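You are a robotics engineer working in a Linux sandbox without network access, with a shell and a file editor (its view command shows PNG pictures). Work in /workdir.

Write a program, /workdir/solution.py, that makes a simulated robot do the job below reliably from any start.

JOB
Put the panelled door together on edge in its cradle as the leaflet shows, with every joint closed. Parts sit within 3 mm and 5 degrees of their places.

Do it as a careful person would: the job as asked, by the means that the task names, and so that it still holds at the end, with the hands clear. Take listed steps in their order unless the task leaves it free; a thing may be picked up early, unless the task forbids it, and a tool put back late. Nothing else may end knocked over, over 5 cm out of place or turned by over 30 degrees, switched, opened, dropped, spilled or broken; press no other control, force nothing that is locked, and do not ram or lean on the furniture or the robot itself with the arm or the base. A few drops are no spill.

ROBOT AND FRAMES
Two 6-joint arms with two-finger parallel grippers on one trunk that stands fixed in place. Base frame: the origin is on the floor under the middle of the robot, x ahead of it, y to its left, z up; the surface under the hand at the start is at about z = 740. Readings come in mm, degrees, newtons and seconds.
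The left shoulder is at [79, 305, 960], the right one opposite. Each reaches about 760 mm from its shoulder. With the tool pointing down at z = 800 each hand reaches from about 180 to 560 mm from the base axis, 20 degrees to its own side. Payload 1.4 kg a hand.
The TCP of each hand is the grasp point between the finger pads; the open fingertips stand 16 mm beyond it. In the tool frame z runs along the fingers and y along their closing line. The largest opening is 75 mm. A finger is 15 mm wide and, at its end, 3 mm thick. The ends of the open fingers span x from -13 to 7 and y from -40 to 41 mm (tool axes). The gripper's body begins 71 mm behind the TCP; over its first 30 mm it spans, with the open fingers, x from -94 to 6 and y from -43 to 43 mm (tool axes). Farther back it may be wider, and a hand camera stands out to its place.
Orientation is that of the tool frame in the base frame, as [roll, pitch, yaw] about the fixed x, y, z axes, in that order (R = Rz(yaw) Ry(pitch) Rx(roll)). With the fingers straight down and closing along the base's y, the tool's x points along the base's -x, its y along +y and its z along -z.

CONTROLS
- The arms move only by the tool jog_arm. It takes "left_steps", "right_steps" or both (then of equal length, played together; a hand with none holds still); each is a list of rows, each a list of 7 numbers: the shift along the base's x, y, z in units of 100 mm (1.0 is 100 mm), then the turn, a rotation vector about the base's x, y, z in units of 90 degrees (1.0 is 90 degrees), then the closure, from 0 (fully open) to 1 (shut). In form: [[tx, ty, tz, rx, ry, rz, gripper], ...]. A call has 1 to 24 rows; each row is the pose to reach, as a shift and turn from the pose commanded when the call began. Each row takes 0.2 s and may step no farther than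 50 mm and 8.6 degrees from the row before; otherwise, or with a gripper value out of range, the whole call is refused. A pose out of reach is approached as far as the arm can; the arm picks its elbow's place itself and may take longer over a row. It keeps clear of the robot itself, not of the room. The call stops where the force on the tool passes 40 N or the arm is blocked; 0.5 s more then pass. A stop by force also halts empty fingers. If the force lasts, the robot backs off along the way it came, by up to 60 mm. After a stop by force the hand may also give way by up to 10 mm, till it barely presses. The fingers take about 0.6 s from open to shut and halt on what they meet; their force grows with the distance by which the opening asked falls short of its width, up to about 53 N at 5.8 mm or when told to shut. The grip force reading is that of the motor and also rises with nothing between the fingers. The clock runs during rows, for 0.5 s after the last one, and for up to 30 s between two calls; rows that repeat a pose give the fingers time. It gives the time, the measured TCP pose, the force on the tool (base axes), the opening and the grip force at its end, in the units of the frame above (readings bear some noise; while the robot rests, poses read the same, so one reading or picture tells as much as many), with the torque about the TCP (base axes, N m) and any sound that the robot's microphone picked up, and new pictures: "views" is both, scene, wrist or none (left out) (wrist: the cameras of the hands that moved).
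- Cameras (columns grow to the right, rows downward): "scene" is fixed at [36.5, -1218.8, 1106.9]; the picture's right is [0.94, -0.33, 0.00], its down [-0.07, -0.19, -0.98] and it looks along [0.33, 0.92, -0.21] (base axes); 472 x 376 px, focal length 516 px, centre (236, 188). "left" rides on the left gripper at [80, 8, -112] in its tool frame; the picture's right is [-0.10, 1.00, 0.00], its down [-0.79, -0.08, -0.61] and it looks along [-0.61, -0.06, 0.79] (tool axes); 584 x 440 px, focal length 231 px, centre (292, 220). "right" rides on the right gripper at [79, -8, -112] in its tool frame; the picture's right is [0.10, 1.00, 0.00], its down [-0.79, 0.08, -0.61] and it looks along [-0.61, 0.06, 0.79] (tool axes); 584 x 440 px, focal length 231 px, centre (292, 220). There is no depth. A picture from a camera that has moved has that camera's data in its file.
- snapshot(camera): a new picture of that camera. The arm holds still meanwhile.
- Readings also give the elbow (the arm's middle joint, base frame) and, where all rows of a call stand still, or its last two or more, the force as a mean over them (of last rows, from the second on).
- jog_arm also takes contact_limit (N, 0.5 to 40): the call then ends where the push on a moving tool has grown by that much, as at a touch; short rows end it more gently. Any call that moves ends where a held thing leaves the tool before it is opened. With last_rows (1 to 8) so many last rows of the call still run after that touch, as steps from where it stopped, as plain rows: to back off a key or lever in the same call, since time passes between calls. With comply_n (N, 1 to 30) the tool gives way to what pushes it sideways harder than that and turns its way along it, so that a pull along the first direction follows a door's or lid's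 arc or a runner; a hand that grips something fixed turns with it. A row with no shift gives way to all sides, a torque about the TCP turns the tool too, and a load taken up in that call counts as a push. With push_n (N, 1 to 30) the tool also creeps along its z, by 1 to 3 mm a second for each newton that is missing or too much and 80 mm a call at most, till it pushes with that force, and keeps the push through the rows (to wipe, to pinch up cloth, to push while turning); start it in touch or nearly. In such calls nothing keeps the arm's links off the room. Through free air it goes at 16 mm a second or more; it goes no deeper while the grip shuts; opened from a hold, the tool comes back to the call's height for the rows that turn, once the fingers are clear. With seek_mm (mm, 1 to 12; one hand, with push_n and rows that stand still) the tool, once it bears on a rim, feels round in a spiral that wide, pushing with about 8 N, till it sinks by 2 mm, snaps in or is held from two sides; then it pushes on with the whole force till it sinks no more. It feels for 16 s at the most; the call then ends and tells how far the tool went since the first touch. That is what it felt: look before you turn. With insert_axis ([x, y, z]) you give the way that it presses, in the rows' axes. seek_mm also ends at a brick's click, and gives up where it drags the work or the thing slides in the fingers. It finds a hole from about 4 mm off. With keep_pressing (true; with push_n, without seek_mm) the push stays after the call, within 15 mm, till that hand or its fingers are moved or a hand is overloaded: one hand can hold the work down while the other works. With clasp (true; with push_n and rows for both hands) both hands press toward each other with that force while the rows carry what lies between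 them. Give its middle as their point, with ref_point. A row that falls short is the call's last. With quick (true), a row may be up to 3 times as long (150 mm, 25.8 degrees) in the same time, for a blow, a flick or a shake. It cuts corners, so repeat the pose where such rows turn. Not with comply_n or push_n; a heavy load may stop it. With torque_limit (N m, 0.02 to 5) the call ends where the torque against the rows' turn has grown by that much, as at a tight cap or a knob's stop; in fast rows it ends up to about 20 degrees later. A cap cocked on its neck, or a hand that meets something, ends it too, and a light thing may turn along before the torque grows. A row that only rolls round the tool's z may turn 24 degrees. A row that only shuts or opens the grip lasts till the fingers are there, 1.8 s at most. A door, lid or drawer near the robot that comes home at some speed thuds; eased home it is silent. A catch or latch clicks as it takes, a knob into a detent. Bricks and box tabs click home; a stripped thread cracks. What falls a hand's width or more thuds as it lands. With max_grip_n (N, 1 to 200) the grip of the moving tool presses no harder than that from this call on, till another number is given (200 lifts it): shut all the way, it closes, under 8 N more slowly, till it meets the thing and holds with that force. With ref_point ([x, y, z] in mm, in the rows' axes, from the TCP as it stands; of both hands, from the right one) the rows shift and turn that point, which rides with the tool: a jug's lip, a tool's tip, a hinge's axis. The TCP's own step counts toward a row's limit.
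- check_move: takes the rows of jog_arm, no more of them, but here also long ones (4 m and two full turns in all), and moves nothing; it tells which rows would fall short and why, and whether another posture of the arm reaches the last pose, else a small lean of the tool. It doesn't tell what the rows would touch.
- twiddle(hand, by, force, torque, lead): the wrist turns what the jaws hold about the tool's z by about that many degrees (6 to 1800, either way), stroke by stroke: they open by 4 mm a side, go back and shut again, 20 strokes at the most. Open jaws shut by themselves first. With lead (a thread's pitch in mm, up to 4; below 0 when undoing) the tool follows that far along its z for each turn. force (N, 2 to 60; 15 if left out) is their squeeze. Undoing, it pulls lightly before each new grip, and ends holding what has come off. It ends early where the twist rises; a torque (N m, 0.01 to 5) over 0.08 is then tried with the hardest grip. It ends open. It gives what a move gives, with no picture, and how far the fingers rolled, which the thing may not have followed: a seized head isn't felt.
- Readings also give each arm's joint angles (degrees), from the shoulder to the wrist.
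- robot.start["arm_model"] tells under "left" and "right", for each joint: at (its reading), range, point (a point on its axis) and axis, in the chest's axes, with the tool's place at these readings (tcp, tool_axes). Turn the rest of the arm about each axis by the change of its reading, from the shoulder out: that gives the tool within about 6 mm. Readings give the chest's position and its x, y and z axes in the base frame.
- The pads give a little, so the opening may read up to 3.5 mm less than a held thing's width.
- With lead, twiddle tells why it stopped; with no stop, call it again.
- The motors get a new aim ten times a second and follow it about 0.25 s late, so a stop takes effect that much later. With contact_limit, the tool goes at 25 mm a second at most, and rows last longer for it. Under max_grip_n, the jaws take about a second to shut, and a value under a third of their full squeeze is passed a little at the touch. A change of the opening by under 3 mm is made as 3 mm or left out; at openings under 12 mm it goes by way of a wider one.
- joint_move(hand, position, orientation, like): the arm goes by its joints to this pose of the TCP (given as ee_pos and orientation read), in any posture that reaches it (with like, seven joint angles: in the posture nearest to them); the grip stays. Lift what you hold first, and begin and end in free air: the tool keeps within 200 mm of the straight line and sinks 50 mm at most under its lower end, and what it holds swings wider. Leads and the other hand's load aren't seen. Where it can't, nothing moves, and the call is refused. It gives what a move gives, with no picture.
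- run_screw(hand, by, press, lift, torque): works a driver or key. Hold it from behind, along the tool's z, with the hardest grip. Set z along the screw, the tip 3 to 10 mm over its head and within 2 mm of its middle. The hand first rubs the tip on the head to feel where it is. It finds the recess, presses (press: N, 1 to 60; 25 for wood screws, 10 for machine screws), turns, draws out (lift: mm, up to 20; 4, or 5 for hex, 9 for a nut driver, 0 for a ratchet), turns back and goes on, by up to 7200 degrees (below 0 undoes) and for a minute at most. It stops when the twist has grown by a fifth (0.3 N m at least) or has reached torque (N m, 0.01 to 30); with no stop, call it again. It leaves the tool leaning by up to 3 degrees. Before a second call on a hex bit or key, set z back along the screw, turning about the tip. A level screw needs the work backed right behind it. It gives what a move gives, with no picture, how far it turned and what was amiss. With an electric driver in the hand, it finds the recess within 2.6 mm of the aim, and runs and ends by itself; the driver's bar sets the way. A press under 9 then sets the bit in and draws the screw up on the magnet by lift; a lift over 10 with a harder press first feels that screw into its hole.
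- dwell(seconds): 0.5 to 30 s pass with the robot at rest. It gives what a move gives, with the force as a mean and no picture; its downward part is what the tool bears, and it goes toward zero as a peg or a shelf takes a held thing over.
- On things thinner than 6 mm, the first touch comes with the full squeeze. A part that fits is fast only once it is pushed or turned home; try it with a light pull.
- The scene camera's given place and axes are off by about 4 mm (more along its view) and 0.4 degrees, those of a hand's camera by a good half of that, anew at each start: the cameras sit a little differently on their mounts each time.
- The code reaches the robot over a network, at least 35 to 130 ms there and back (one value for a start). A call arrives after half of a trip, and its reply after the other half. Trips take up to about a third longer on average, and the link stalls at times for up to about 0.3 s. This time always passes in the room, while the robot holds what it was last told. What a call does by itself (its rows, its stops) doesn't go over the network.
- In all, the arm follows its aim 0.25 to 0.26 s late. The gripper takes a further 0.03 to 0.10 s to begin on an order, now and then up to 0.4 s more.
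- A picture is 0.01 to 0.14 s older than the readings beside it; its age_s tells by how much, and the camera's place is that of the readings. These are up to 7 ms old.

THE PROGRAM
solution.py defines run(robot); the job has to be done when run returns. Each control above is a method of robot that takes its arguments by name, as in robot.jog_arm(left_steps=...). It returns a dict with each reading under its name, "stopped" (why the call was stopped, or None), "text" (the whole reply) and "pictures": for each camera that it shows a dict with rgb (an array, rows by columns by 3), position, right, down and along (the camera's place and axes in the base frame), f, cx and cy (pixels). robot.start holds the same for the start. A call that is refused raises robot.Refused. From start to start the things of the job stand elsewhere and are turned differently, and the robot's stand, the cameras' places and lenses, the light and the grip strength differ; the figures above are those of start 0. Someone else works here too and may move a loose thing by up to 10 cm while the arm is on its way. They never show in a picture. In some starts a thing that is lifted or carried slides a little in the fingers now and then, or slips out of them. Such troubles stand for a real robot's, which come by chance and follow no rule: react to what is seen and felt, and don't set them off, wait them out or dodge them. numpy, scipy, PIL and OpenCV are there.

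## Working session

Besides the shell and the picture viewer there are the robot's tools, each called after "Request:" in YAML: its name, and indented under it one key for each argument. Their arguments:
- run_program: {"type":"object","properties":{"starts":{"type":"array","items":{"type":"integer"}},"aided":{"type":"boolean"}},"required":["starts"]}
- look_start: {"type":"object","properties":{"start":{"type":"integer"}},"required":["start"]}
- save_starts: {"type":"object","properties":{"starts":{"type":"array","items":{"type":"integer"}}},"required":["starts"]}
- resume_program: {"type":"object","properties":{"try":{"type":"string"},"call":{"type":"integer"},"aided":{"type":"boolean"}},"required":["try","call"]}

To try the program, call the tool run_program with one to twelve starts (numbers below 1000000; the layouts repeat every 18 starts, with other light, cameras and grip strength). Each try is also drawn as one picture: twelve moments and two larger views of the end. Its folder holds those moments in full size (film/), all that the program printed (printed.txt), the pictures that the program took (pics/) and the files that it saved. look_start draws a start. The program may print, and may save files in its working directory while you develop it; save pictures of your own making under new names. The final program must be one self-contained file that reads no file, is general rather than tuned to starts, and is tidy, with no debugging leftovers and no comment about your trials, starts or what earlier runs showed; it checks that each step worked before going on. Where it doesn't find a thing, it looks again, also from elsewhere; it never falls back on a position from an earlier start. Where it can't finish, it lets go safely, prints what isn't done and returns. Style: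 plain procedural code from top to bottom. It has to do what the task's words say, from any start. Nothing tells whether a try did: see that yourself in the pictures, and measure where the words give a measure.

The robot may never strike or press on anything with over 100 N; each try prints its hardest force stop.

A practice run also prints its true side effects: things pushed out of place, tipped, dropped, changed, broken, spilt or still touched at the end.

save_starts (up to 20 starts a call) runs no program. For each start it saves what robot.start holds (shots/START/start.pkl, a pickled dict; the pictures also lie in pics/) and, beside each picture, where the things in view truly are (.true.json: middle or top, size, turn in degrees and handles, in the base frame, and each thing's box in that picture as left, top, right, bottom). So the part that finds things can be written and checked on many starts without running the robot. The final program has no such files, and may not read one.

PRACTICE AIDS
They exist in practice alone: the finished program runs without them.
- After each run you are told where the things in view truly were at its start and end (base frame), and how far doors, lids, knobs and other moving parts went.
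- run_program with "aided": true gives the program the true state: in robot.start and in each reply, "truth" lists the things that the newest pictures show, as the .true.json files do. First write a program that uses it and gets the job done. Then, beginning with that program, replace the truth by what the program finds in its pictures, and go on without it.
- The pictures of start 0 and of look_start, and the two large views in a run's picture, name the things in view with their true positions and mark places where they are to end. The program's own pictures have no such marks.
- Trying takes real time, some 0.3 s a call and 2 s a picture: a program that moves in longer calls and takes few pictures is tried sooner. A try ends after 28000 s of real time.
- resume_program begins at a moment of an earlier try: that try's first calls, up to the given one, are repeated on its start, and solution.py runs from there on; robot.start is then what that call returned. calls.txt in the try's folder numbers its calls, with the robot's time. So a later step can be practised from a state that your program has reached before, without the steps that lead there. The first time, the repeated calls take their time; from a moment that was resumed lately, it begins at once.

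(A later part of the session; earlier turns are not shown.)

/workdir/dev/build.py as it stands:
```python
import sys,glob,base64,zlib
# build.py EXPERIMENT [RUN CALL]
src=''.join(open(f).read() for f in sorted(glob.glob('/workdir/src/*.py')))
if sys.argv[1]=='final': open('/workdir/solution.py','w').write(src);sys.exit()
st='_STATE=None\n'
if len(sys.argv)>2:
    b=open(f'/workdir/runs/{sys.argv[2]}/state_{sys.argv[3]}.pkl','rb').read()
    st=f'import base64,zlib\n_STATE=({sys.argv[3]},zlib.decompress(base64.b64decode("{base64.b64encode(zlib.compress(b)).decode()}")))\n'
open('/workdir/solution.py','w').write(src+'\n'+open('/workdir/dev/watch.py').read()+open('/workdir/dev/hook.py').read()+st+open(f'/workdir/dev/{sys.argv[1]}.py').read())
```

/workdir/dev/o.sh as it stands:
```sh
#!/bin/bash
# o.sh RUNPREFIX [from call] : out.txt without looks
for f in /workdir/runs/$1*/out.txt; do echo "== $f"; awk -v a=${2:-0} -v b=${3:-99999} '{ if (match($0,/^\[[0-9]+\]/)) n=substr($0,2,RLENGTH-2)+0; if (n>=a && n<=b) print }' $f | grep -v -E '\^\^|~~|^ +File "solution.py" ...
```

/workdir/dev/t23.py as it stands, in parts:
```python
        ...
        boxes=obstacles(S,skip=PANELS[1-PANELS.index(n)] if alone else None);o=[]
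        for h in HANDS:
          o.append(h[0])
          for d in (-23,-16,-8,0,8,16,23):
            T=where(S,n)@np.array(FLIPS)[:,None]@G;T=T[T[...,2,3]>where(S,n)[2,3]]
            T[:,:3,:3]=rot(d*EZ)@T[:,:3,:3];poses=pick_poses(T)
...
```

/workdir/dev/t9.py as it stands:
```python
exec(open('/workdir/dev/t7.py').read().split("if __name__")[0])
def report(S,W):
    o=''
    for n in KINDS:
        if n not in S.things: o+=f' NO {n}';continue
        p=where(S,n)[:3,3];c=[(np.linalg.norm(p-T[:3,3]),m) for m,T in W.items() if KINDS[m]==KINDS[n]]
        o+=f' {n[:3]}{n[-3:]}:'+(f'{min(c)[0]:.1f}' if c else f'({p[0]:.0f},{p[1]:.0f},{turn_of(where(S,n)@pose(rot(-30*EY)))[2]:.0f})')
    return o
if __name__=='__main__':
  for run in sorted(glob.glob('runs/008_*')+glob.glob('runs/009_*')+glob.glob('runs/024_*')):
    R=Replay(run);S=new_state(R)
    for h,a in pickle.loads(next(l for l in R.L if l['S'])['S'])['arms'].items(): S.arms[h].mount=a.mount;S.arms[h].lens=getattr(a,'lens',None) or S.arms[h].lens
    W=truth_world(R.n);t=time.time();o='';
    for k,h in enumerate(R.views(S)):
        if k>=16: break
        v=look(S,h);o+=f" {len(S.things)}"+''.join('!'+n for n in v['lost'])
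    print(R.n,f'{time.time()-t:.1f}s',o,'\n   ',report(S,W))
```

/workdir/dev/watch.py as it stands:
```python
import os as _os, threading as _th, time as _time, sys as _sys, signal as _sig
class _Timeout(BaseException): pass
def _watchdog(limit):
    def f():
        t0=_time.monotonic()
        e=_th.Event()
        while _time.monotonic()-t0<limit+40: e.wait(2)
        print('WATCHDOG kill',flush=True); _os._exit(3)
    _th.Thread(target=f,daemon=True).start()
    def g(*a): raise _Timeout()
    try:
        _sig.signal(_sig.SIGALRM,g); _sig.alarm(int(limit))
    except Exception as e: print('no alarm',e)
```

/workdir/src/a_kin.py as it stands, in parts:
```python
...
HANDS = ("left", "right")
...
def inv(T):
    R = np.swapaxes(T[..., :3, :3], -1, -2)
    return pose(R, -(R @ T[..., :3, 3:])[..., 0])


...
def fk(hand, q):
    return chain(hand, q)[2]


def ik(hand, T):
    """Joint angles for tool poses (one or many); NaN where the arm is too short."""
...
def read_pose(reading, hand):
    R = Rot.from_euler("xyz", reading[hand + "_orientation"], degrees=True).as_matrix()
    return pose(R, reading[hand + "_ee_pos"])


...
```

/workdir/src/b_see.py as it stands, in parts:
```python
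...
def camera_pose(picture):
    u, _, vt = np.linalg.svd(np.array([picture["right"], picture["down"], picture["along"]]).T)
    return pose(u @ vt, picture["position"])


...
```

```bash
cd /workdir; python3 - <<'E'
s=open('dev/t9.py').read()
a=s.index("    for h,a in pickle");b=s.index("    W=truth_world")
s=s[:a]+'''    for h in HANDS:
        i=next(i for i,l in enumerate(R.L) if l['name']=='snapshot' and l['args']['camera']==h);p=R.L[i]['reply']['pictures'][h]
        S.arms[h].mount=inv(fk(h,ik(h,read_pose(R.L[i-1]['reply'],h))))@camera_pose(p);S.arms[h].lens['f']=p['f']
'''+s[b:]
open('dev/t9.py','w').write(s)
E
python3 dev/t9.py; python3 dev/build.py ex10
```

```text
19 2.0s  3 4 4 9 10 10 10 10 
     cradle:10.2 botile:10.0 topile:11.1 firail:10.0 secail:9.7 muntin:9.9 holder:10.3 firnel:11.0 secnel:10.5 lealet:(519,70,4)
20 2.0s  3 5 9 10 10 10 10 10 
     cradle:16.4 botile:14.3 topile:19.5 firail:14.0 secail:18.2 muntin:17.4 holder:22.9 firnel:22.8 secnel:24.1 lealet:(663,51,18)
22 1.7s  3 7 8 10 10 10 10 10 
     cradle:9.8 botile:12.9 topile:15.3 firail:7.4 secail:4.6 muntin:7.2 holder:10.8 firnel:10.5 secnel:12.0 lealet:(581,338,-8)
25 1.8s  5 6 7 7 7 10 10 10 
     cradle:12.0 botile:13.7 topile:14.7 firail:8.7 secail:10.1 muntin:10.2 holder:9.4 firnel:8.4 secnel:9.6 lealet:(707,262,-5)
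27 2.4s  2 4 5 6 10 10 10 10 
     cradle:5.0 botile:23.2 topile:4.3 firail:5.7 secail:6.4 muntin:5.7 holder:5.2 firnel:4.2 secnel:4.9 lealet:(632,-50,6)
28 2.9s  3 3 6 6 9 9 9 9 
     cradle:26.2 botile:17.2 NO top stile firail:27.8 secail:37.1 muntin:29.6 holder:38.1 firnel:37.7 secnel:39.6 lealet:(644,197,9)
29 1.9s  3 5 7 7 10 10 10 10 
     cradle:5.1 botile:5.5 topile:6.0 firail:5.0 secail:5.0 muntin:5.4 holder:5.1 firnel:4.1 secnel:5.0 lealet:(600,18,7)
31 3.0s  2 2 6 6 8 8 8 8 
     cradle:7.4 botile:7.8 NO top stile firail:6.3 NO second rail muntin:6.3 holder:5.7 firnel:5.1 secnel:6.0 lealet:(569,41,-4)
32 3.1s  1 1 2 4 6 9 9 10 
     cradle:3.2 botile:2.5 topile:2.6 firail:4.6 secail:11.3 muntin:4.3 holder:4.0 firnel:3.7 secnel:3.8 lealet:(620,126,8)
35 2.3s  7 8 9 9 9 9 9 9 
     cradle:2.9 NO bottom stile topile:3.7 firail:2.3 secail:0.5 muntin:1.5 holder:2.1 firnel:3.1 secnel:2.6 lealet:(591,237,-7)
22 3.2s  3 4 7 9 9 9 9 10 10!second rail 10 10 10 10 10 10!leaflet 10 
     cradle:10.6 botile:14.2 topile:16.6 firail:7.2 secail:501.2 muntin:7.1 holder:11.1 firnel:11.0 secnel:12.6 lealet:(581,339,-8)
28 2.3s  4 5 5 7 10 10 10 10 10 10 10!second rail 
     cradle:23.4 botile:14.9 topile:26.2 firail:25.5 secail:34.6 muntin:38.9 holder:35.4 firnel:35.5 secnel:36.6 lealet:(648,192,9)
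31 2.9s  3 4 7 7 7 7 7 7 7 7 7 7 7 7 7 7 
     cradle:5.4 botile:5.0 topile:6.0 NO first rail NO second rail NO muntin holder:8.7 firnel:8.5 secnel:9.2 lealet:(575,22,-4)
35 4.4s  2 3 3 6 6 9 9 9 9 9 9 9 9 9 9!leaflet 9 
     cradle:4.0 NO bottom stile topile:4.9 firail:3.5 secail:2.7 muntin:3.2 holder:3.7 firnel:4.2 secnel:3.1 lealet:(593,239,-7)
19 2.9s  2 3 3 10 10 10 10 10 10 10 10!first rail 10 10 10 10 10 
     cradle:8.4 botile:8.1 topile:7.7 firail:49.3 secail:9.6 muntin:9.1 holder:9.7 firnel:10.3 secnel:9.5 lealet:(518,72,4)
31 2.8s  1 3 3!muntin 6 10 10!muntin 10 10 10 10 10 10 10!leaflet 10 10 10 
     cradle:5.9 botile:4.1 topile:4.2 firail:7.9 secail:10.8 muntin:7.2 holder:9.9 firnel:8.8 secnel:10.1 lealet:(572,30,-5)
```

Request:
run_program:
  starts: [19,31]

```text
start 19: the program ran to its end; ended at 369 s after 245 calls; force stops 0; side effects: door rail a is still touched; picture: runs/025_start19/film.png
truly, at the start (base frame, mm): ash stile middle [258.0, 57.0, 758.0], turned -84.0 degrees; ash stile middle [418.0, 417.0, 758.0], turned 17.0 degrees; ash rail middle [294.0, -136.0, 750.0], turned -90.0 degrees; ash rail middle [334.0, -365.0, 750.0], turned -79.0 degrees; ash muntin middle [263.0, -231.0, 750.0], turned -115.0 degrees; walnut panel middle [447.0, -241.0, 823.0], turned -67.0 degrees; walnut panel middle [495.0, -221.0, 823.0], turned -67.0 degrees; model drawer middle [339.0, 695.0, 760.0], turned -90.0 degrees; model drawer middle [226.0, 695.0, 760.0], turned -87.0 degrees; model drawer middle [452.0, 695.0, 760.0], turned -93.0 degrees
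truly, at the end (base frame, mm): ash stile middle [370.0, 70.0, 770.0], turned -90.0 degrees; ash stile middle [418.0, 417.0, 758.0], turned 17.0 degrees; ash rail middle [372.0, 194.0, 875.0], turned -91.0 degrees; ash rail middle [334.0, -365.0, 750.0], turned -79.0 degrees; ash muntin middle [263.0, -231.0, 750.0], turned -115.0 degrees; walnut panel middle [447.0, -241.0, 823.0], turned -67.0 degrees; walnut panel middle [495.0, -221.0, 823.0], turned -67.0 degrees; leaflet middle [600.0, 85.0, 873.0], turned -86.0 degrees
EXC Trouble("the first rail doesn't go in")

start 31: the program ran to its end; ended at 425 s after 305 calls; force stops 0; side effects: door rail b is still touched; picture: runs/025_start31/film.png
truly, at the start (base frame, mm): ash stile middle [306.0, 219.0, 758.0], turned -165.0 degrees; ash stile middle [354.0, 339.0, 758.0], turned -3.0 degrees; ash rail middle [267.0, -245.0, 750.0], turned -100.0 degrees; ash rail middle [258.0, -442.0, 750.0], turned -78.0 degrees; ash muntin middle [275.0, -330.0, 750.0], turned -90.0 degrees; walnut panel middle [425.0, -317.0, 823.0], turned -76.0 degrees; walnut panel middle [476.0, -305.0, 823.0], turned -76.0 degrees; panel holder middle [450.0, -311.0, 752.0], turned -76.0 degrees; leaflet middle [667.0, 31.0, 873.0], turned -94.0 degrees
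truly, at the end (base frame, mm): ash stile middle [370.0, -30.0, 781.0], turned 90.0 degrees; ash stile middle [354.0, 339.0, 758.0], turned -3.0 degrees; ash rail middle [370.0, 98.0, 858.0], turned -90.0 degrees; ash rail middle [376.0, -150.0, 880.0], turned 90.0 degrees; ash muntin middle [275.0, -330.0, 750.0], turned -90.0 degrees; walnut panel middle [426.0, -320.0, 823.0], turned -76.0 degrees; walnut panel middle [476.0, -305.0, 823.0], turned -76.0 degrees; panel holder middle [450.0, -311.0, 752.0], turned -76.0 degrees; leaflet middle [667.0, 31.0, 873.0], turned -94.0 degrees
EXC Trouble("the second rail doesn't go in")
```

```bash
cd /workdir; dev/o.sh 025
```

```text
== /workdir/runs/025_start19/out.txt
[20] MARK survey t=36.6 cpu=3 real=17
[29] MARK sorted t=59.8 cpu=5 real=26
[29] plan bottom stile ll c0.5 p0,10 dir111/0 h0.0
[40] hold bottom stile left F=[-0.01  0.23  3.67] w=19.8
[42] MARK fetched bottom stile t=82.9 cpu=5 real=35
[48] place bottom stile d=[ 1.8  -4.86 34.76] turn=[ -1.88 -13.88  -0.31] F=[-4.46  3.13 -0.31] w=19.8
[49]    watch bottom stile d=[ 1.58 -5.11 34.57] turn=[ -1.8  -13.64  -0.38] F=[-4.46  3.13 -0.31] w=19.8
[52] place bottom stile d=[ 2.95 -6.07 32.96] turn=[ -2.17 -14.11   0.04] F=[-0.37 -0.39  0.92] w=19.8
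[53]    watch bottom stile d=[ 3.41 -6.74 33.13] turn=[ -2.21 -14.02  -0.03] F=[-0.37 -0.39  0.92] w=19.8
[54] press [0. 0. 0.] bottom stile d=[ 3.7  -6.94 25.99] turn=[ -2.22 -14.1    0.03] F=[-0.07 -1.38  1.19] w=19.8
[55] press [0. 2. 0.] bottom stile d=[ 2.98  0.37 24.15] turn=[ -2.04 -14.31   0.46] F=[ 1.71 -8.23 -0.17] w=19.8
[56] press [0. 2. 0.] bottom stile d=[ 3.57  1.4  21.21] turn=[ -0.79 -13.69   0.37] F=[-4.31  0.93  1.22] w=19.8
[57] press [-3.  1.  0.] bottom stile d=[-1.    0.06 20.35] turn=[ -0.4  -13.71  -0.1 ] F=[ 5.33 -3.21 -0.04] w=19.8
[58] press [-2.  0. -2.] bottom stile d=[-2.56 -0.34  6.37] turn=[-0.07 -0.27  0.12] F=[-3.08  3.11  0.21] w=19.8
[59] press [ 0.  0. -6.] bottom stile d=[-1.89 -0.42 -0.35] turn=[-0.12  0.29  0.21] F=[-5.21  2.18  7.15] w=19.8
[60] press [ 0.  0. -4.] bottom stile d=[-1.66 -0.51 -0.12] turn=[-0.13  0.23  0.22] F=[-5.87  2.55  5.88] w=19.8
[61] press [ -0.  -0. -12.] bottom stile d=[-1.92 -0.07 -0.12] turn=[0.08 0.62 0.21] F=[-6.1  1.9 13.1] w=19.8
[62]    watch bottom stile d=[-0.08 -0.05  0.06] turn=[0.14 0.46 0.1 ] F=[-6.1  1.9 13.1] w=19.8
[66]    watch 
[68] MARK done bottom stile t=124.8 cpu=6 real=64
[68] plan first rail rr c1.5 p0,-17 dir0/70 h0.0
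[97] plan first rail rr c1.5 p0,-17 dir-0/65 h0.0
[109] hold first rail right F=[-1.19 -1.72 -0.68] w=35.5
[111] MARK fetched first rail t=197.2 cpu=11 real=95
[119] place first rail d=[ 2.12  4.23 39.9 ] turn=[ 1.23 -1.17 -0.25] F=[-2.37 -5.55  5.28] w=35.5
[121]    watch first rail d=[ 2.06  4.96 40.55] turn=[ 1.18 -1.32 -0.2 ] F=[-2.37 -5.55  5.28] w=35.5
[125] place first rail d=[ 4.11  5.34 38.85] turn=[ 1.33 -1.75 -0.57] F=[-4.02 -3.64 10.66] w=35.5
[126] press [0. 0. 0.] first rail d=[ 7.53  5.97 38.68] turn=[ 1.89 -2.79 -1.13] F=[-4.21 -2.1  12.81] w=35.5
[128]    watch first rail d=[ 6.21  5.95 40.42] turn=[ 1.82 -2.13 -1.2 ] F=[-4.21 -2.1  12.81] w=35.5
[132] place first rail d=[ 6.83  5.96 39.52] turn=[ 1.84 -2.2  -1.01] F=[-2.42  1.53 11.18] w=35.5
[134]    watch first rail d=[ 5.95  6.19 40.25] turn=[ 2.   -1.73 -1.08] F=[-2.42  1.53 11.18] w=35.5
[138] place first rail d=[ 9.48  4.88 39.57] turn=[ 2.26 -2.87 -1.61] F=[-1.59  3.73 12.13] w=35.5
[139] press [0. 0. 0.] first rail d=[11.38  4.9  39.22] turn=[ 2.76 -3.59 -1.84] F=[-2.65  2.25 13.97] w=35.5
[141]    watch first rail d=[11.37  5.59 40.19] turn=[ 2.9  -3.66 -1.89] F=[-2.65  2.25 13.97] w=35.5
[145] place first rail d=[10.31  5.41 40.63] turn=[ 2.6  -2.28 -1.35] F=[-0.47 -4.41  8.19] w=35.5
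[147]    watch first rail d=[ 8.13  5.47 39.77] turn=[ 2.82 -0.59 -1.48] F=[-0.47 -4.41  8.19] w=35.5
[151] place first rail d=[ 7.55  4.92 39.78] turn=[ 2.42 -3.16 -1.84] F=[-2.85 -0.94 11.59] w=35.5
[152] press [0. 0. 0.] first rail d=[ 7.78  4.86 39.57] turn=[ 2.14 -3.23 -1.57] F=[-3.76  0.18 13.42] w=35.5
[154]    watch first rail d=[ 6.66  6.02 39.72] turn=[ 2.47 -2.39 -1.52] F=[-3.76  0.18 13.42] w=35.5
[158] place first rail d=[ 6.49  5.95 39.94] turn=[ 2.13 -2.43 -1.1 ] F=[-2.93 -1.46  9.4 ] w=35.5
[160]    watch first rail d=[ 6.07  5.77 39.7 ] turn=[ 2.15 -1.85 -1.12] F=[-2.93 -1.46  9.4 ] w=35.5
[164] place first rail d=[ 7.89  5.91 39.38] turn=[ 2.59 -2.66 -1.31] F=[-2.42  0.96 11.75] w=35.5
[165] press [0. 0. 0.] first rail d=[ 9.17  5.02 38.76] turn=[ 2.7  -3.11 -1.71] F=[-2.91  1.95 13.81] w=35.5
[167]    watch first rail d=[ 7.73  5.4  39.32] turn=[ 2.96 -1.88 -1.72] F=[-2.91  1.95 13.81] w=35.5
[171] place first rail d=[ 7.23  5.22 39.5 ] turn=[ 2.5  -1.89 -1.09] F=[-1.44 -4.41  7.72] w=35.5
[173]    watch first rail d=[ 7.13  4.91 39.17] turn=[ 2.53 -0.9  -1.22] F=[-1.44 -4.41  7.72] w=35.5
[177] place first rail d=[ 7.15  4.61 39.34] turn=[ 2.43 -2.58 -1.45] F=[-0.76  2.22 12.02] w=35.5
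[178] press [0. 0. 0.] first rail d=[ 6.95  4.3  38.87] turn=[ 2.39 -2.77 -1.57] F=[-2.03 -1.81 12.8 ] w=35.5
[180]    watch first rail d=[ 6.07  4.98 39.32] turn=[ 2.51 -2.07 -1.58] F=[-2.03 -1.81 12.8 ] w=35.5
[184] place first rail d=[ 6.4   4.36 39.6 ] turn=[ 2.32 -2.38 -1.54] F=[-1.45  0.3   9.36] w=35.5
[186]    watch first rail d=[ 5.55  4.92 39.41] turn=[ 2.36 -1.85 -1.46] F=[-1.45  0.3   9.36] w=35.5
[190] place first rail d=[ 5.74  3.98 39.08] turn=[ 2.12 -2.26 -1.5 ] F=[-3.03  2.41 12.27] w=35.5
[191] press [0. 0. 0.] first rail d=[ 6.81  4.54 38.91] turn=[ 2.54 -2.67 -1.58] F=[-3.64  0.82 13.64] w=35.5
[193]    watch first rail d=[ 5.91  5.1  39.26] turn=[ 2.62 -1.98 -1.55] F=[-3.64  0.82 13.64] w=35.5
[197] place first rail d=[ 6.42  4.62 39.47] turn=[ 2.39 -2.17 -1.32] F=[-2.78  0.72 10.51] w=35.5
[199]    watch first rail d=[ 5.61  4.99 39.19] turn=[ 2.42 -1.65 -1.26] F=[-2.78  0.72 10.51] w=35.5
[203] place first rail d=[ 6.68  4.26 39.11] turn=[ 2.36 -2.02 -1.38] F=[-2.72 -5.08  9.87] w=35.5
[204] press [0. 0. 0.] first rail d=[ 7.76  4.19 38.83] turn=[ 2.9 -2.5 -1.7] F=[-3.3   0.61 13.99] w=35.5
[206]    watch first rail d=[ 6.2   4.86 39.01] turn=[ 3.04 -1.58 -1.72] F=[-3.3   0.61 13.99] w=35.5
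[210] place first rail d=[ 6.73  4.8  40.3 ] turn=[ 2.46 -2.1  -1.26] F=[-1.41 -2.16  8.43] w=35.5
[212]    watch first rail d=[ 5.61  4.86 39.04] turn=[ 2.33 -1.4  -1.16] F=[-1.41 -2.16  8.43] w=35.5
[216] place first rail d=[ 5.77  4.86 39.14] turn=[ 2.71 -2.34 -1.43] F=[-2.02 -1.15 11.99] w=35.5
[217] press [0. 0. 0.] first rail d=[ 5.72  4.36 38.74] turn=[ 2.63 -2.41 -1.54] F=[-3.52 -3.1  13.66] w=35.5
[219]    watch first rail d=[ 5.09  4.97 38.98] turn=[ 2.69 -1.95 -1.52] F=[-3.52 -3.1  13.66] w=35.5
[223] place first rail d=[ 5.3   4.81 39.68] turn=[ 2.25 -1.96 -1.24] F=[-1.97 -1.08  8.82] w=35.5
[225]    watch first rail d=[ 4.63  5.05 38.84] turn=[ 2.12 -1.41 -1.08] F=[-1.97 -1.08  8.82] w=35.5
[229] place first rail d=[ 5.08  4.69 38.86] turn=[ 2.76 -2.13 -1.5 ] F=[-2.23  2.13 11.91] w=35.5
[230] press [0. 0. 0.] first rail d=[ 4.91  4.58 38.26] turn=[ 2.82 -2.19 -1.52] F=[-3.08 -0.83 13.57] w=35.5
[232]    watch first rail d=[ 4.54  5.13 38.64] turn=[ 2.93 -2.05 -1.58] F=[-3.08 -0.83 13.57] w=35.5
[236] place first rail d=[ 3.98  5.49 38.84] turn=[ 2.48 -1.64 -0.98] F=[-3.3   3.32 11.13] w=35.5
[238]    watch first rail d=[ 4.33  5.29 38.96] turn=[ 2.43 -1.37 -0.99] F=[-3.3   3.32 11.13] w=35.5
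[242] place first rail d=[ 4.42  5.75 38.69] turn=[ 2.41 -1.55 -0.86] F=[-4.36 -5.34 10.65] w=35.5
[243] press [0. 0. 0.] first rail d=[ 5.4   5.8  38.45] turn=[ 2.94 -1.97 -1.19] F=[-4.84 -1.33 13.97] w=35.5
[245]    watch first rail d=[ 5.54  5.43 38.93] turn=[ 3.02 -1.4  -1.37] F=[-4.84 -1.33 13.97] w=35.5
[245] Traceback (most recent call last):
    try: f(S)
    put_in(S,name,plan);_mark(S,'done '+name)
  File "solution.py", line 1471, in put_in
    raise Trouble(f"the {name} doesn't go in")
<run_path>.Trouble: the first rail doesn't go in

[245] MARK end t=368.3 cpu=17 real=215
== /workdir/runs/025_start31/out.txt
[20] MARK survey t=38.8 cpu=3 real=18
[28] MARK sorted t=56.9 cpu=5 real=26
[28] plan bottom stile ll c0.6 p0,10 dir105/0 h0.0
[38] hold bottom stile left F=[ 4.61 -0.34 -0.43] w=19.8
[40] MARK fetched bottom stile t=74.8 cpu=5 real=34
[46] place bottom stile d=[ 2.68 -6.03 36.24] turn=[ -2.11 -14.1   -0.08] F=[-3.39  3.06 -0.52] w=19.8
[47]    watch bottom stile d=[ 2.24 -6.45 35.62] turn=[ -2.07 -14.09  -0.08] F=[-3.39  3.06 -0.52] w=19.8
[49] place bottom stile d=[ 2.74 -5.92 32.73] turn=[ -2.12 -14.1   -0.04] F=[-0.98  0.08  0.76] w=19.8
[50]    watch bottom stile d=[ 3.25 -6.16 32.05] turn=[ -2.02 -14.04   0.06] F=[-0.98  0.08  0.76] w=19.8
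[51] press [0. 0. 0.] bottom stile d=[ 3.57 -6.7  27.91] turn=[ -2.09 -14.08   0.04] F=[-0.92  0.48  1.23] w=19.8
[52] press [0. 2. 0.] bottom stile d=[ 1.67  4.69 22.96] turn=[ -1.38 -13.65   0.41] F=[ 2.68 -7.85  0.83] w=19.8
[53] press [0. 2. 0.] bottom stile d=[ 2.51  6.91 22.23] turn=[  0.14 -13.28   0.33] F=[-4.49  5.57  0.68] w=19.8
[54] press [-3.  1.  0.] bottom stile d=[ 0.28  5.86 22.11] turn=[  0.44 -13.76   0.58] F=[ 3.58 -0.99  3.36] w=19.8
[55] press [-2.  0. -2.] bottom stile d=[-3.71  3.53 21.71] turn=[0.45 0.2  0.04] F=[-4.8   7.79  4.98] w=19.8
[56] press [ 0.  0. -6.] bottom stile d=[-0.87  3.45 13.19] turn=[0.04 0.45 0.24] F=[-5.17  5.24 12.8 ] w=19.8
[57] press [ 0.  0. -4.] bottom stile d=[-0.69  3.73 13.25] turn=[0.08 0.38 0.27] F=[-4.8   5.6  10.64] w=19.8
[58] press [ -0.  -0. -12.] bottom stile d=[ 0.16  4.4  12.5 ] turn=[ 0.59 -0.18  0.54] F=[-5.8  5.9 18.8] w=19.8
[59]    watch bottom stile d=[ 1.68  2.91 13.42] turn=[ 0.73 -0.28  0.59] F=[-5.8  5.9 18.8] w=19.8
[63]    watch 
[65] MARK done bottom stile t=117.6 cpu=6 real=63
[65] plan first rail rr c1.1 p0,-17 dir-1/75 h0.0
[77] hold first rail right F=[-1.42  0.08 -0.37] w=35.6
[79] MARK fetched first rail t=136.0 cpu=7 real=71
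[84] place first rail d=[-0.96 -0.56 27.55] turn=[-0.31  0.59  0.12] F=[-0.26  1.19  1.74] w=35.6
[86]    watch first rail d=[-1.74 -0.56 27.69] turn=[-0.41  1.1  -0.21] F=[-0.26  1.19  1.74] w=35.6
[90] place first rail d=[ 0.18  1.12 21.63] turn=[ 0.2  -0.07  0.16] F=[-1.33 -2.92  1.09] w=35.6
[91] press [0. 0. 0.] first rail d=[ 1.38 -1.08 16.33] turn=[ 0.09 -0.72 -0.7 ] F=[-1.86 -0.61  4.09] w=35.6
[92] press [-0. -0. -8.] first rail d=[ 1.24 -0.18 14.79] turn=[ 0.31 -0.81 -0.7 ] F=[-0.4 -0.8  9.8] w=35.6
[94]    watch first rail d=[ 1.59 -0.19 16.02] turn=[ 0.36 -0.77 -1.  ] F=[-0.4 -0.8  9.8] w=35.6
[98] place first rail d=[-0.99 -3.34 23.38] turn=[-0.97  0.43  0.01] F=[-0.33 -0.9  -3.21] w=35.6
[100]    watch first rail d=[-2.   -4.22 22.18] turn=[-1.24  0.81  0.13] F=[-0.33 -0.9  -3.21] w=35.6
[104] place first rail d=[-0.15 -1.66 21.02] turn=[-0.28  0.05 -0.12] F=[-0.09  0.01  1.65] w=35.6
[105] press [0. 0. 0.] first rail d=[ 0.95  1.32 17.71] turn=[ 0.38 -0.35 -0.09] F=[-0.81 -1.15  3.64] w=35.6
[106] press [-0. -0. -8.] first rail d=[ 1.14  2.66 16.21] turn=[ 0.83 -0.51 -0.14] F=[ 1.3 -1.3 10.3] w=35.6
[108]    watch first rail d=[ 2.2   0.95 17.55] turn=[ 0.77 -0.62 -0.61] F=[ 1.3 -1.3 10.3] w=35.6
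[111] place first rail d=[-0.53  0.26 25.22] turn=[-0.21  0.22  0.34] F=[-0.34  0.61 -3.35] w=35.6
[113]    watch first rail d=[-0.53  0.18 25.15] turn=[-0.33  0.14  0.35] F=[-0.34  0.61 -3.35] w=35.6
[117] place first rail d=[ 0.59  1.14 22.18] turn=[ 0.47 -0.13 -0.19] F=[-0.22  0.3   1.41] w=35.6
[118] press [0. 0. 0.] first rail d=[ 2.01  2.24 17.88] turn=[ 0.78 -0.59 -0.13] F=[-1.27  0.75  3.11] w=35.6
[120]    watch first rail d=[ 3.09  1.16 18.25] turn=[ 0.82 -1.96 -0.4 ] F=[-1.27  0.75  3.11] w=35.6
[123] place first rail d=[-0.96 -0.39 25.39] turn=[-0.41  0.24  0.15] F=[-0.01 -1.27 -3.69] w=35.6
[125]    watch first rail d=[-1.37 -0.16 24.9 ] turn=[-0.44  0.33  0.21] F=[-0.01 -1.27 -3.69] w=35.6
[129] place first rail d=[-0.89 -1.44 21.01] turn=[-0.29  0.11  0.1 ] F=[-1.44 -4.73  1.  ] w=35.6
[130] press [0. 0. 0.] first rail d=[ 2.03 -1.24 16.75] turn=[ 0.06 -0.56 -0.77] F=[-4.37 -4.98  4.09] w=35.6
[131] press [-0. -0. -8.] first rail d=[ 0.91 -0.39 11.71] turn=[ 0.64 -0.23 -0.75] F=[-0.7 -1.4  8.2] w=35.6
[133]    watch first rail d=[ 0.15  0.26 12.02] turn=[ 0.72  0.01 -0.66] F=[-0.7 -1.4  8.2] w=35.6
[134] press [ 0.  0. -4.] first rail d=[ 2.18  0.17 10.53] turn=[ 0.3  -1.33 -0.99] F=[-5.24 -1.57 10.29] w=35.6
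[135] press [ -0.  -0. -12.] first rail d=[ 1.8  -0.42  7.  ] turn=[ 0.59 -1.58 -1.25] F=[-2.3 -1.5 16.6] w=35.6
[137]    watch first rail d=[0.92 0.49 7.62] turn=[ 0.61 -1.35 -1.04] F=[-2.3 -1.5 16.6] w=35.6
[142]    watch 
[146] MARK done first rail t=230.6 cpu=12 real=131
[146] plan second rail rl c6.6 p-0,39 dir-1/55 h0.0
[155] hold second rail right F=[ 3.28 -0.95 -0.6 ] w=35.6
[157] MARK fetched second rail t=244.8 cpu=13 real=137
[169] hold second rail left F=[-3.84  2.67  0.02] w=35.6
[174] MARK handed t=281.5 cpu=15 real=158
[182] place second rail d=[-6.78  4.8  38.76] turn=[1.19 1.57 0.5 ] F=[-1.09 -1.19  7.15] w=35.6
[184]    watch second rail d=[-5.1   5.41 39.75] turn=[1.09 1.36 0.37] F=[-1.09 -1.19  7.15] w=35.6
[188] place second rail d=[-9.99  5.57 36.7 ] turn=[1.61 2.38 0.76] F=[-2.08  2.6  10.  ] w=35.6
[189] press [0. 0. 0.] second rail d=[-13.33   5.82  36.97] turn=[1.94 3.17 1.17] F=[-1.84 -1.8  15.31] w=35.6
[191]    watch second rail d=[-8.9   6.06 39.62] turn=[1.71 1.5  1.06] F=[-1.84 -1.8  15.31] w=35.6
[195] place second rail d=[-9.93  5.04 37.57] turn=[1.33 2.39 0.99] F=[-1.1  -2.75 10.58] w=35.6
[197]    watch second rail d=[-9.87  5.9  39.59] turn=[1.5  2.44 1.  ] F=[-1.1  -2.75 10.58] w=35.6
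[201] place second rail d=[-12.77   5.03  37.79] turn=[1.77 3.13 1.28] F=[-2.18  0.54 11.18] w=35.6
[202] press [0. 0. 0.] second rail d=[-13.53   5.11  37.93] turn=[1.92 3.34 1.36] F=[-2.67 -1.21 14.49] w=35.6
[204]    watch second rail d=[-13.81   5.62  39.52] turn=[2.08 3.29 1.36] F=[-2.67 -1.21 14.49] w=35.6
[208] place second rail d=[-9.28 -2.47 22.53] turn=[0.18 0.67 1.18] F=[2.31 0.77 2.57] w=35.6
[210]    watch second rail d=[-14.    -3.76  23.03] turn=[0.2  1.48 1.3 ] F=[2.31 0.77 2.57] w=35.6
[214] place second rail d=[-11.38  -3.04  23.9 ] turn=[0.4  1.63 1.42] F=[3.84 1.86 1.82] w=35.6
[215] press [0. 0. 0.] second rail d=[-13.34  -4.11  22.51] turn=[-0.31  3.28  1.47] F=[ 2.9  -1.58  8.  ] w=35.6
[217]    watch second rail d=[-15.1   -5.05  23.06] turn=[-0.2   3.47  1.75] F=[ 2.9  -1.58  8.  ] w=35.6
[221] place second rail d=[ 0.85 -2.92 23.36] turn=[-0.67  0.16  0.16] F=[1.14 6.16 0.1 ] w=35.6
[223]    watch second rail d=[ 1.52 -2.33 23.68] turn=[-0.29 -0.09  0.18] F=[1.14 6.16 0.1 ] w=35.6
[227] place second rail d=[ 0.51 -2.12 21.87] turn=[-0.54  0.07 -0.09] F=[1.15 0.2  5.15] w=35.6
[228] press [0. 0. 0.] second rail d=[-0.86 -2.42 21.1 ] turn=[-0.64  0.73  0.04] F=[-0.86 -0.91  9.05] w=35.6
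[230]    watch second rail d=[-3.3  -4.07 22.45] turn=[-0.78  1.19  0.36] F=[-0.86 -0.91  9.05] w=35.6
[234] place second rail d=[ 1.9  -0.49 26.47] turn=[-0.29 -0.32 -0.05] F=[-1.28  8.16 -0.26] w=35.6
[236]    watch second rail d=[-2.73 -0.83 26.58] turn=[-0.36  1.41  0.04] F=[-1.28  8.16 -0.26] w=35.6
[240] place second rail d=[-3.27 -0.53 23.14] turn=[-0.12  0.79  0.21] F=[ 2.16 -5.31  4.76] w=35.6
[241] press [0. 0. 0.] second rail d=[-5.24 -1.14 21.99] turn=[-0.03  1.29  0.53] F=[-0.19 -3.62 10.53] w=35.6
[243]    watch second rail d=[-15.67  -3.29  23.5 ] turn=[-0.23  5.49  0.59] F=[-0.19 -3.62 10.53] w=35.6
[245] place second rail d=[ 0.2  -0.58 24.18] turn=[ 0.01 -0.51  0.24] F=[1.16 6.78 0.05] w=35.3
[247]    watch second rail d=[-1.87 -1.   24.75] turn=[ 0.06 -0.04  0.35] F=[1.16 6.78 0.05] w=35.3
[251] place second rail d=[-1.84 -1.52 22.84] turn=[-0.33  0.39  0.16] F=[0.41 7.13 0.37] w=35.3
[252] press [0. 0. 0.] second rail d=[-4.79 -1.76 22.54] turn=[-0.34  2.04  0.35] F=[ 1.25 -4.09  9.63] w=35.3
[254]    watch second rail d=[-4.28 -3.03 22.68] turn=[-0.46  1.55  0.6 ] F=[ 1.25 -4.09  9.63] w=35.3
[257] place second rail d=[ 0.93 -0.36 24.24] turn=[-0.29  0.04 -0.03] F=[ 0.92  2.18 -0.16] w=35.3
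[259]    watch second rail d=[ 0.78 -0.86 24.05] turn=[-0.45 -0.13  0.19] F=[ 0.92  2.18 -0.16] w=35.3
[263] place second rail d=[-0.04  0.05 22.91] turn=[-0.07  0.12  0.06] F=[ 2.55 -6.51  4.67] w=35.3
[264] press [0. 0. 0.] second rail d=[-1.16 -0.87 22.11] turn=[ 0.03  0.61 -0.31] F=[ 0.24 -3.8   9.23] w=35.3
[265] press [-0. -0. -8.] second rail d=[-2.01 -1.75 21.77] turn=[-0.27  0.78 -0.22] F=[-0.4  3.1 11.2] w=35.3
[267]    watch second rail d=[-3.66 -2.5  22.39] turn=[-0.28  1.07  0.13] F=[-0.4  3.1 11.2] w=35.3
[269] place second rail d=[ 1.03 -0.28 24.22] turn=[-0.18 -0.12 -0.18] F=[ 1.06  4.62 -0.36] w=35.3
[271]    watch second rail d=[ 0.93 -0.72 23.96] turn=[-0.29  0.08  0.06] F=[ 1.06  4.62 -0.36] w=35.3
[275] place second rail d=[-0.37 -0.07 22.29] turn=[0.04 0.13 0.06] F=[-0.84  5.82  1.12] w=35.3
[276] press [0. 0. 0.] second rail d=[-2.93 -1.82 22.35] turn=[-0.16  1.07 -0.18] F=[ 0.66 -4.07  9.88] w=35.3
[278]    watch second rail d=[-4.13 -2.67 22.51] turn=[-0.38  1.49  0.02] F=[ 0.66 -4.07  9.88] w=35.3
[281] place second rail d=[ 0.14 -0.55 25.09] turn=[-0.05 -0.14  0.1 ] F=[ 0.43  3.99 -0.1 ] w=35.3
[283]    watch second rail d=[-0.6  -2.72 23.69] turn=[-0.17 -0.44  0.74] F=[ 0.43  3.99 -0.1 ] w=35.3
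[287] place second rail d=[-0.43 -1.45 22.92] turn=[-0.38  0.28 -0.15] F=[0.03 4.87 0.44] w=35.3
[288] press [0. 0. 0.] second rail d=[-1.71 -1.43 22.32] turn=[-0.49  1.   -0.06] F=[ 1.41 -3.46  8.7 ] w=35.3
[289] press [-0. -0. -8.] second rail d=[-3.09 -3.28 22.46] turn=[-0.58  1.38  0.16] F=[-0.5 -2.  14.9] w=35.3
[291]    watch second rail d=[-4.05 -2.97 22.57] turn=[-0.48  1.79  0.45] F=[-0.5 -2.  14.9] w=35.3
[295] place second rail d=[ 0.32 -0.71 24.97] turn=[-0.03 -0.21  0.15] F=[1.6  1.97 0.05] w=35.3
[297]    watch second rail d=[ 1.06 -1.15 24.32] turn=[-0.12 -0.41  0.39] F=[1.6  1.97 0.05] w=35.3
[301] place second rail d=[-0.47 -0.8  22.47] turn=[ 0.01  0.02 -0.03] F=[0.59 2.35 2.04] w=35.3
[302] press [0. 0. 0.] second rail d=[-2.12 -1.57 21.71] turn=[-0.26  0.86  0.14] F=[ 0.95 -3.96  9.58] w=35.3
[303] press [-0. -0. -8.] second rail d=[-2.65 -2.88 21.89] turn=[-0.44  1.11  0.23] F=[-2.4  5.3 12. ] w=35.3
[305]    watch second rail d=[-4.13 -2.84 22.41] turn=[-0.36  1.6   0.54] F=[-2.4  5.3 12. ] w=35.3
[305] Traceback (most recent call last):
    try: f(S)
    put_in(S,name,plan);_mark(S,'done '+name)
  File "solution.py", line 1471, in put_in
    raise Trouble(f"the {name} doesn't go in")
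<run_path>.Trouble: the second rail doesn't go in

[305] MARK end t=424.4 cpu=23 real=268
```

```bash
cd /workdir; wc -l src/*.py dev/*.py; ls runs | tail -8; cat src/a_kin.py
```

```text
   152 src/a_kin.py
   185 src/b_see.py
   204 src/c_world.py
   232 src/d_move.py
   301 src/e_find.py
   178 src/f_grasp.py
   232 src/g_work.py
    27 dev/base.py
     9 dev/build.py
    27 dev/cal1.py
    65 dev/cal2.py
    25 dev/cal3.py
    51 dev/cal4.py
    12 dev/ex10.py
    22 dev/ex11.py
    10 dev/ex12.py
    15 dev/ex13.py
    62 dev/ex2.py
    27 dev/ex3.py
    40 dev/ex4.py
     5 dev/ex5.py
    28 dev/ex6.py
    25 dev/ex7.py
    26 dev/ex8.py
    24 dev/ex9.py
    69 dev/hook.py
    46 dev/kin0.py
    18 dev/kp.py
    11 dev/lay.py
    30 dev/mock0.py
    33 dev/models0.py
    21 dev/ortho.py
    23 dev/ov.py
    15 dev/pv.py
    25 dev/reach.py
    19 dev/sheet.py
    16 dev/stand.py
     2 dev/sub.py
    11 dev/t1.py
    14 dev/t10.py
    11 dev/t11.py
    29 dev/t12.py
    10 dev/t13.py
    14 dev/t14.py
     9 dev/t15.py
    22 dev/t16.py
    12 dev/t17.py
    20 dev/t18.py
     6 dev/t19.py
    13 dev/t2.py
     6 dev/t20.py
    13 dev/t21.py
    28 dev/t22.py
    19 dev/t23.py
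    14 dev/t24.py
    31 dev/t3.py
    24 dev/t4.py
    20 dev/t5.py
     9 dev/t6.py
    27 dev/t7.py
    28 dev/t8.py
    19 dev/t9.py
    13 dev/watch.py
  2734 total
020_start35
021_start35
022_start0
023_start0
024_start19
024_start31
025_start19
025_start31
"""Puts the panelled door together in its cradle.

The hand cameras are fitted to box models of the parts. A Kalman filter turns these fits into the poses of the parts
and the errors of both arms. Grasps and paths are planned on that estimate, and the joints are mated by touch.
Lengths are in mm, angles in degrees, forces in N. A part's x is its thickness, its y runs along the door, its z up.
"""
from functools import cache
from itertools import islice
from types import SimpleNamespace

import cv2
import numpy as np
from scipy.sparse.csgraph import dijkstra
from scipy.spatial.transform import Rotation as Rot

HANDS = ("left", "right")
OTHER = {"left": "right", "right": "left"}
SIDE = {"left": 1.0, "right": -1.0}
Q_LOW = np.array([-148.0, -88.0, 18.0, -88.0, 2.0, -118.0])
Q_HIGH = np.array([173.0, 118.0, 175.0, 88.0, 178.0, 118.0])
EX, EY, EZ = np.eye(3)


# ---------------------------------------------------------------- poses and arm kinematics

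def pose(R=None, p=(0.0, 0.0, 0.0)):
    R = np.eye(3) if R is None else R
    T = np.zeros(np.broadcast_shapes(R.shape[:-2], np.shape(p)[:-1]) + (4, 4))
    T[..., :3, :3], T[..., :3, 3], T[..., 3, 3] = R, p, 1.0
    return T


def rot(vector):
    return cv2.Rodrigues(np.radians(np.asarray(vector, float)))[0]


def twist(e):
    return pose(rot(e[3:]), e[:3])


def turn_of(T):
    return Rot.from_matrix(T[..., :3, :3]).as_rotvec(degrees=True)


def inv(T):
    R = np.swapaxes(T[..., :3, :3], -1, -2)
    return pose(R, -(R @ T[..., :3, 3:])[..., 0])


def apply(T, points):
    points = np.asarray(points, float)
    if points.ndim == 1:
        return T[..., :3, :3] @ points + T[..., :3, 3]
    return points @ np.swapaxes(T[..., :3, :3], -1, -2) + T[..., None, :3, 3]


def shifted(T, d):
    return pose(T[..., :3, :3], T[..., :3, 3] + d)


def turned(T, vector, point):
    """The pose T turned about a point of the base frame."""
    R = rot(vector)
    return pose(R, point - R @ point) @ T


def between(A, B, s):
    return pose(rot(s * turn_of(B @ inv(A))) @ A[:3, :3], (1 - s) * A[:3, 3] + s * B[:3, 3])


def adjoint(T):
    """Maps a small motion in the frame T to the same motion about the base frame's origin."""
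    R = T[:3, :3]
    return np.block([[R, np.radians(np.cross(T[:3, 3], R.T)).T], [np.zeros((3, 3)), R]])


def chain(hand, q):
    """Points and axes of the six joints, and the tool's pose, for one posture or many."""
    s = SIDE[hand]
    q1, q2, q3, q4, q5, q6 = np.moveaxis(np.radians(q)[..., None], -2, 0)
    phi, psi, theta, swing, roll = -s * q1, q2 + q3 - np.pi / 2, q2 + q3 + q4 - np.pi / 2, s * (q5 - np.pi / 2), -s * q6
    out, n = np.cos(phi) * EX + np.sin(phi) * EY, np.cos(phi) * EY - np.sin(phi) * EX
    base = (60.0, 300.0 * s, 960.0) + 0 * out
    shoulder = base + 20 * out
    elbow = shoulder + 264 * (np.sin(q2) * out + np.cos(q2) * EZ)
    fore = elbow + (245 * np.cos(psi) + 60 * np.sin(psi)) * out + (60 * np.cos(psi) - 245 * np.sin(psi)) * EZ
    u, v = np.cos(theta) * out - np.sin(theta) * EZ, np.sin(theta) * out + np.cos(theta) * EZ
    wrist = fore + 74 * u
    z, y0 = np.cos(swing) * u + np.sin(swing) * n, np.cos(swing) * n - np.sin(swing) * u
    x, y = np.sin(roll) * y0 - np.cos(roll) * v, np.cos(roll) * y0 + np.sin(roll) * v
    return (np.stack([base, shoulder, elbow, fore, wrist, wrist], -2),
            np.stack([0 * n - s * EZ, n, n, n, s * v, -s * z], -2),
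            pose(np.stack([x, y, z], -1), wrist + 166.3 * z + 44 * x))


def fk(hand, q):
    return chain(hand, q)[2]


def ik(hand, T):
    """Joint angles for tool poses (one or many); NaN where the arm is too short."""
    s = SIDE[hand]
    x, z = T[..., :3, 0], T[..., :3, 2]
    w = T[..., :3, 3] - 166.3 * z - 44 * x - (60.0, 300.0 * s, 960.0)
    phi = np.arctan2(w[..., 1], w[..., 0])
    c, sn = np.cos(phi), np.sin(phi)
    zr, zn = c * z[..., 0] + sn * z[..., 1], c * z[..., 1] - sn * z[..., 0]
    xr, xn = c * x[..., 0] + sn * x[..., 1], c * x[..., 1] - sn * x[..., 0]
    theta = (np.arctan2(-z[..., 2], zr) + np.pi / 2) % (2 * np.pi) - np.pi / 2
    r = np.hypot(w[..., 0], w[..., 1]) - 20 - 74 * np.cos(theta)
    h = w[..., 2] + 74 * np.sin(theta)
    d, fore = np.hypot(r, h), np.hypot(245, 60)
    with np.errstate(invalid="ignore"):
        swing = np.arcsin(np.clip(zn, -1, 1))
        q2 = np.arctan2(r, h) - np.arccos((d * d + 264 ** 2 - fore ** 2) / (2 * 264 * d))
    psi = np.arctan2(264 * np.cos(q2) - h, r - 264 * np.sin(q2)) + np.arctan2(60, 245)
    xu = xr * np.cos(theta) - x[..., 2] * np.sin(theta)
    xv = xr * np.sin(theta) + x[..., 2] * np.cos(theta)
    roll = np.arctan2(np.cos(swing) * xn - np.sin(swing) * xu, -xv)
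    return np.degrees(np.stack([-s * phi, q2, psi - q2 + np.pi / 2, theta - psi, np.pi / 2 + s * swing, -s * roll], -1))


def leeway(q):
    """Degrees left to the nearest joint limit; negative for postures that the arm can't take."""
    return np.nan_to_num(np.minimum(q - Q_LOW, Q_HIGH - q), nan=-99.0).min(-1)


def jacobian(hand, q, point):
    """Shift of a point that rides on the tool, and the turn, per degree of each joint."""
    points, axes, _ = chain(hand, q)
    return np.swapaxes(np.concatenate([np.radians(np.cross(axes, point[..., None, :] - points)), axes], -1), -1, -2)


def gravity(hand, q):
    """Torque (N m) that the arm's weight puts on each joint."""
    points, axes, T = chain(hand, q)
    middles = [(points[..., k, :] + points[..., min(k + 1, 5), :]) / 2 for k in range(1, 5)] + [apply(T, (-35, 0, -90))]
    torque = 0.0
    for k, (mass, middle) in enumerate(zip((1.47, 0.98, 0.47, 0.4, 0.8), middles)):
        lever = middle[..., None, :] - points
        torque += 0.00981 * mass * (lever[..., 0] * axes[..., 1] - lever[..., 1] * axes[..., 0]) * (np.arange(6) < k + 2)
    return torque


def read_pose(reading, hand):
    R = Rot.from_euler("xyz", reading[hand + "_orientation"], degrees=True).as_matrix()
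    return pose(R, reading[hand + "_ee_pos"])


def tool(p, yaw=0.0, tilt=0.0, roll=0.0):
    """Tool pose: fingers down, tilted forward, headed by yaw and rolled about the fingers."""
    return pose(rot(yaw * EZ) @ rot((180 - tilt) * EY) @ rot(roll * EZ), p)
```

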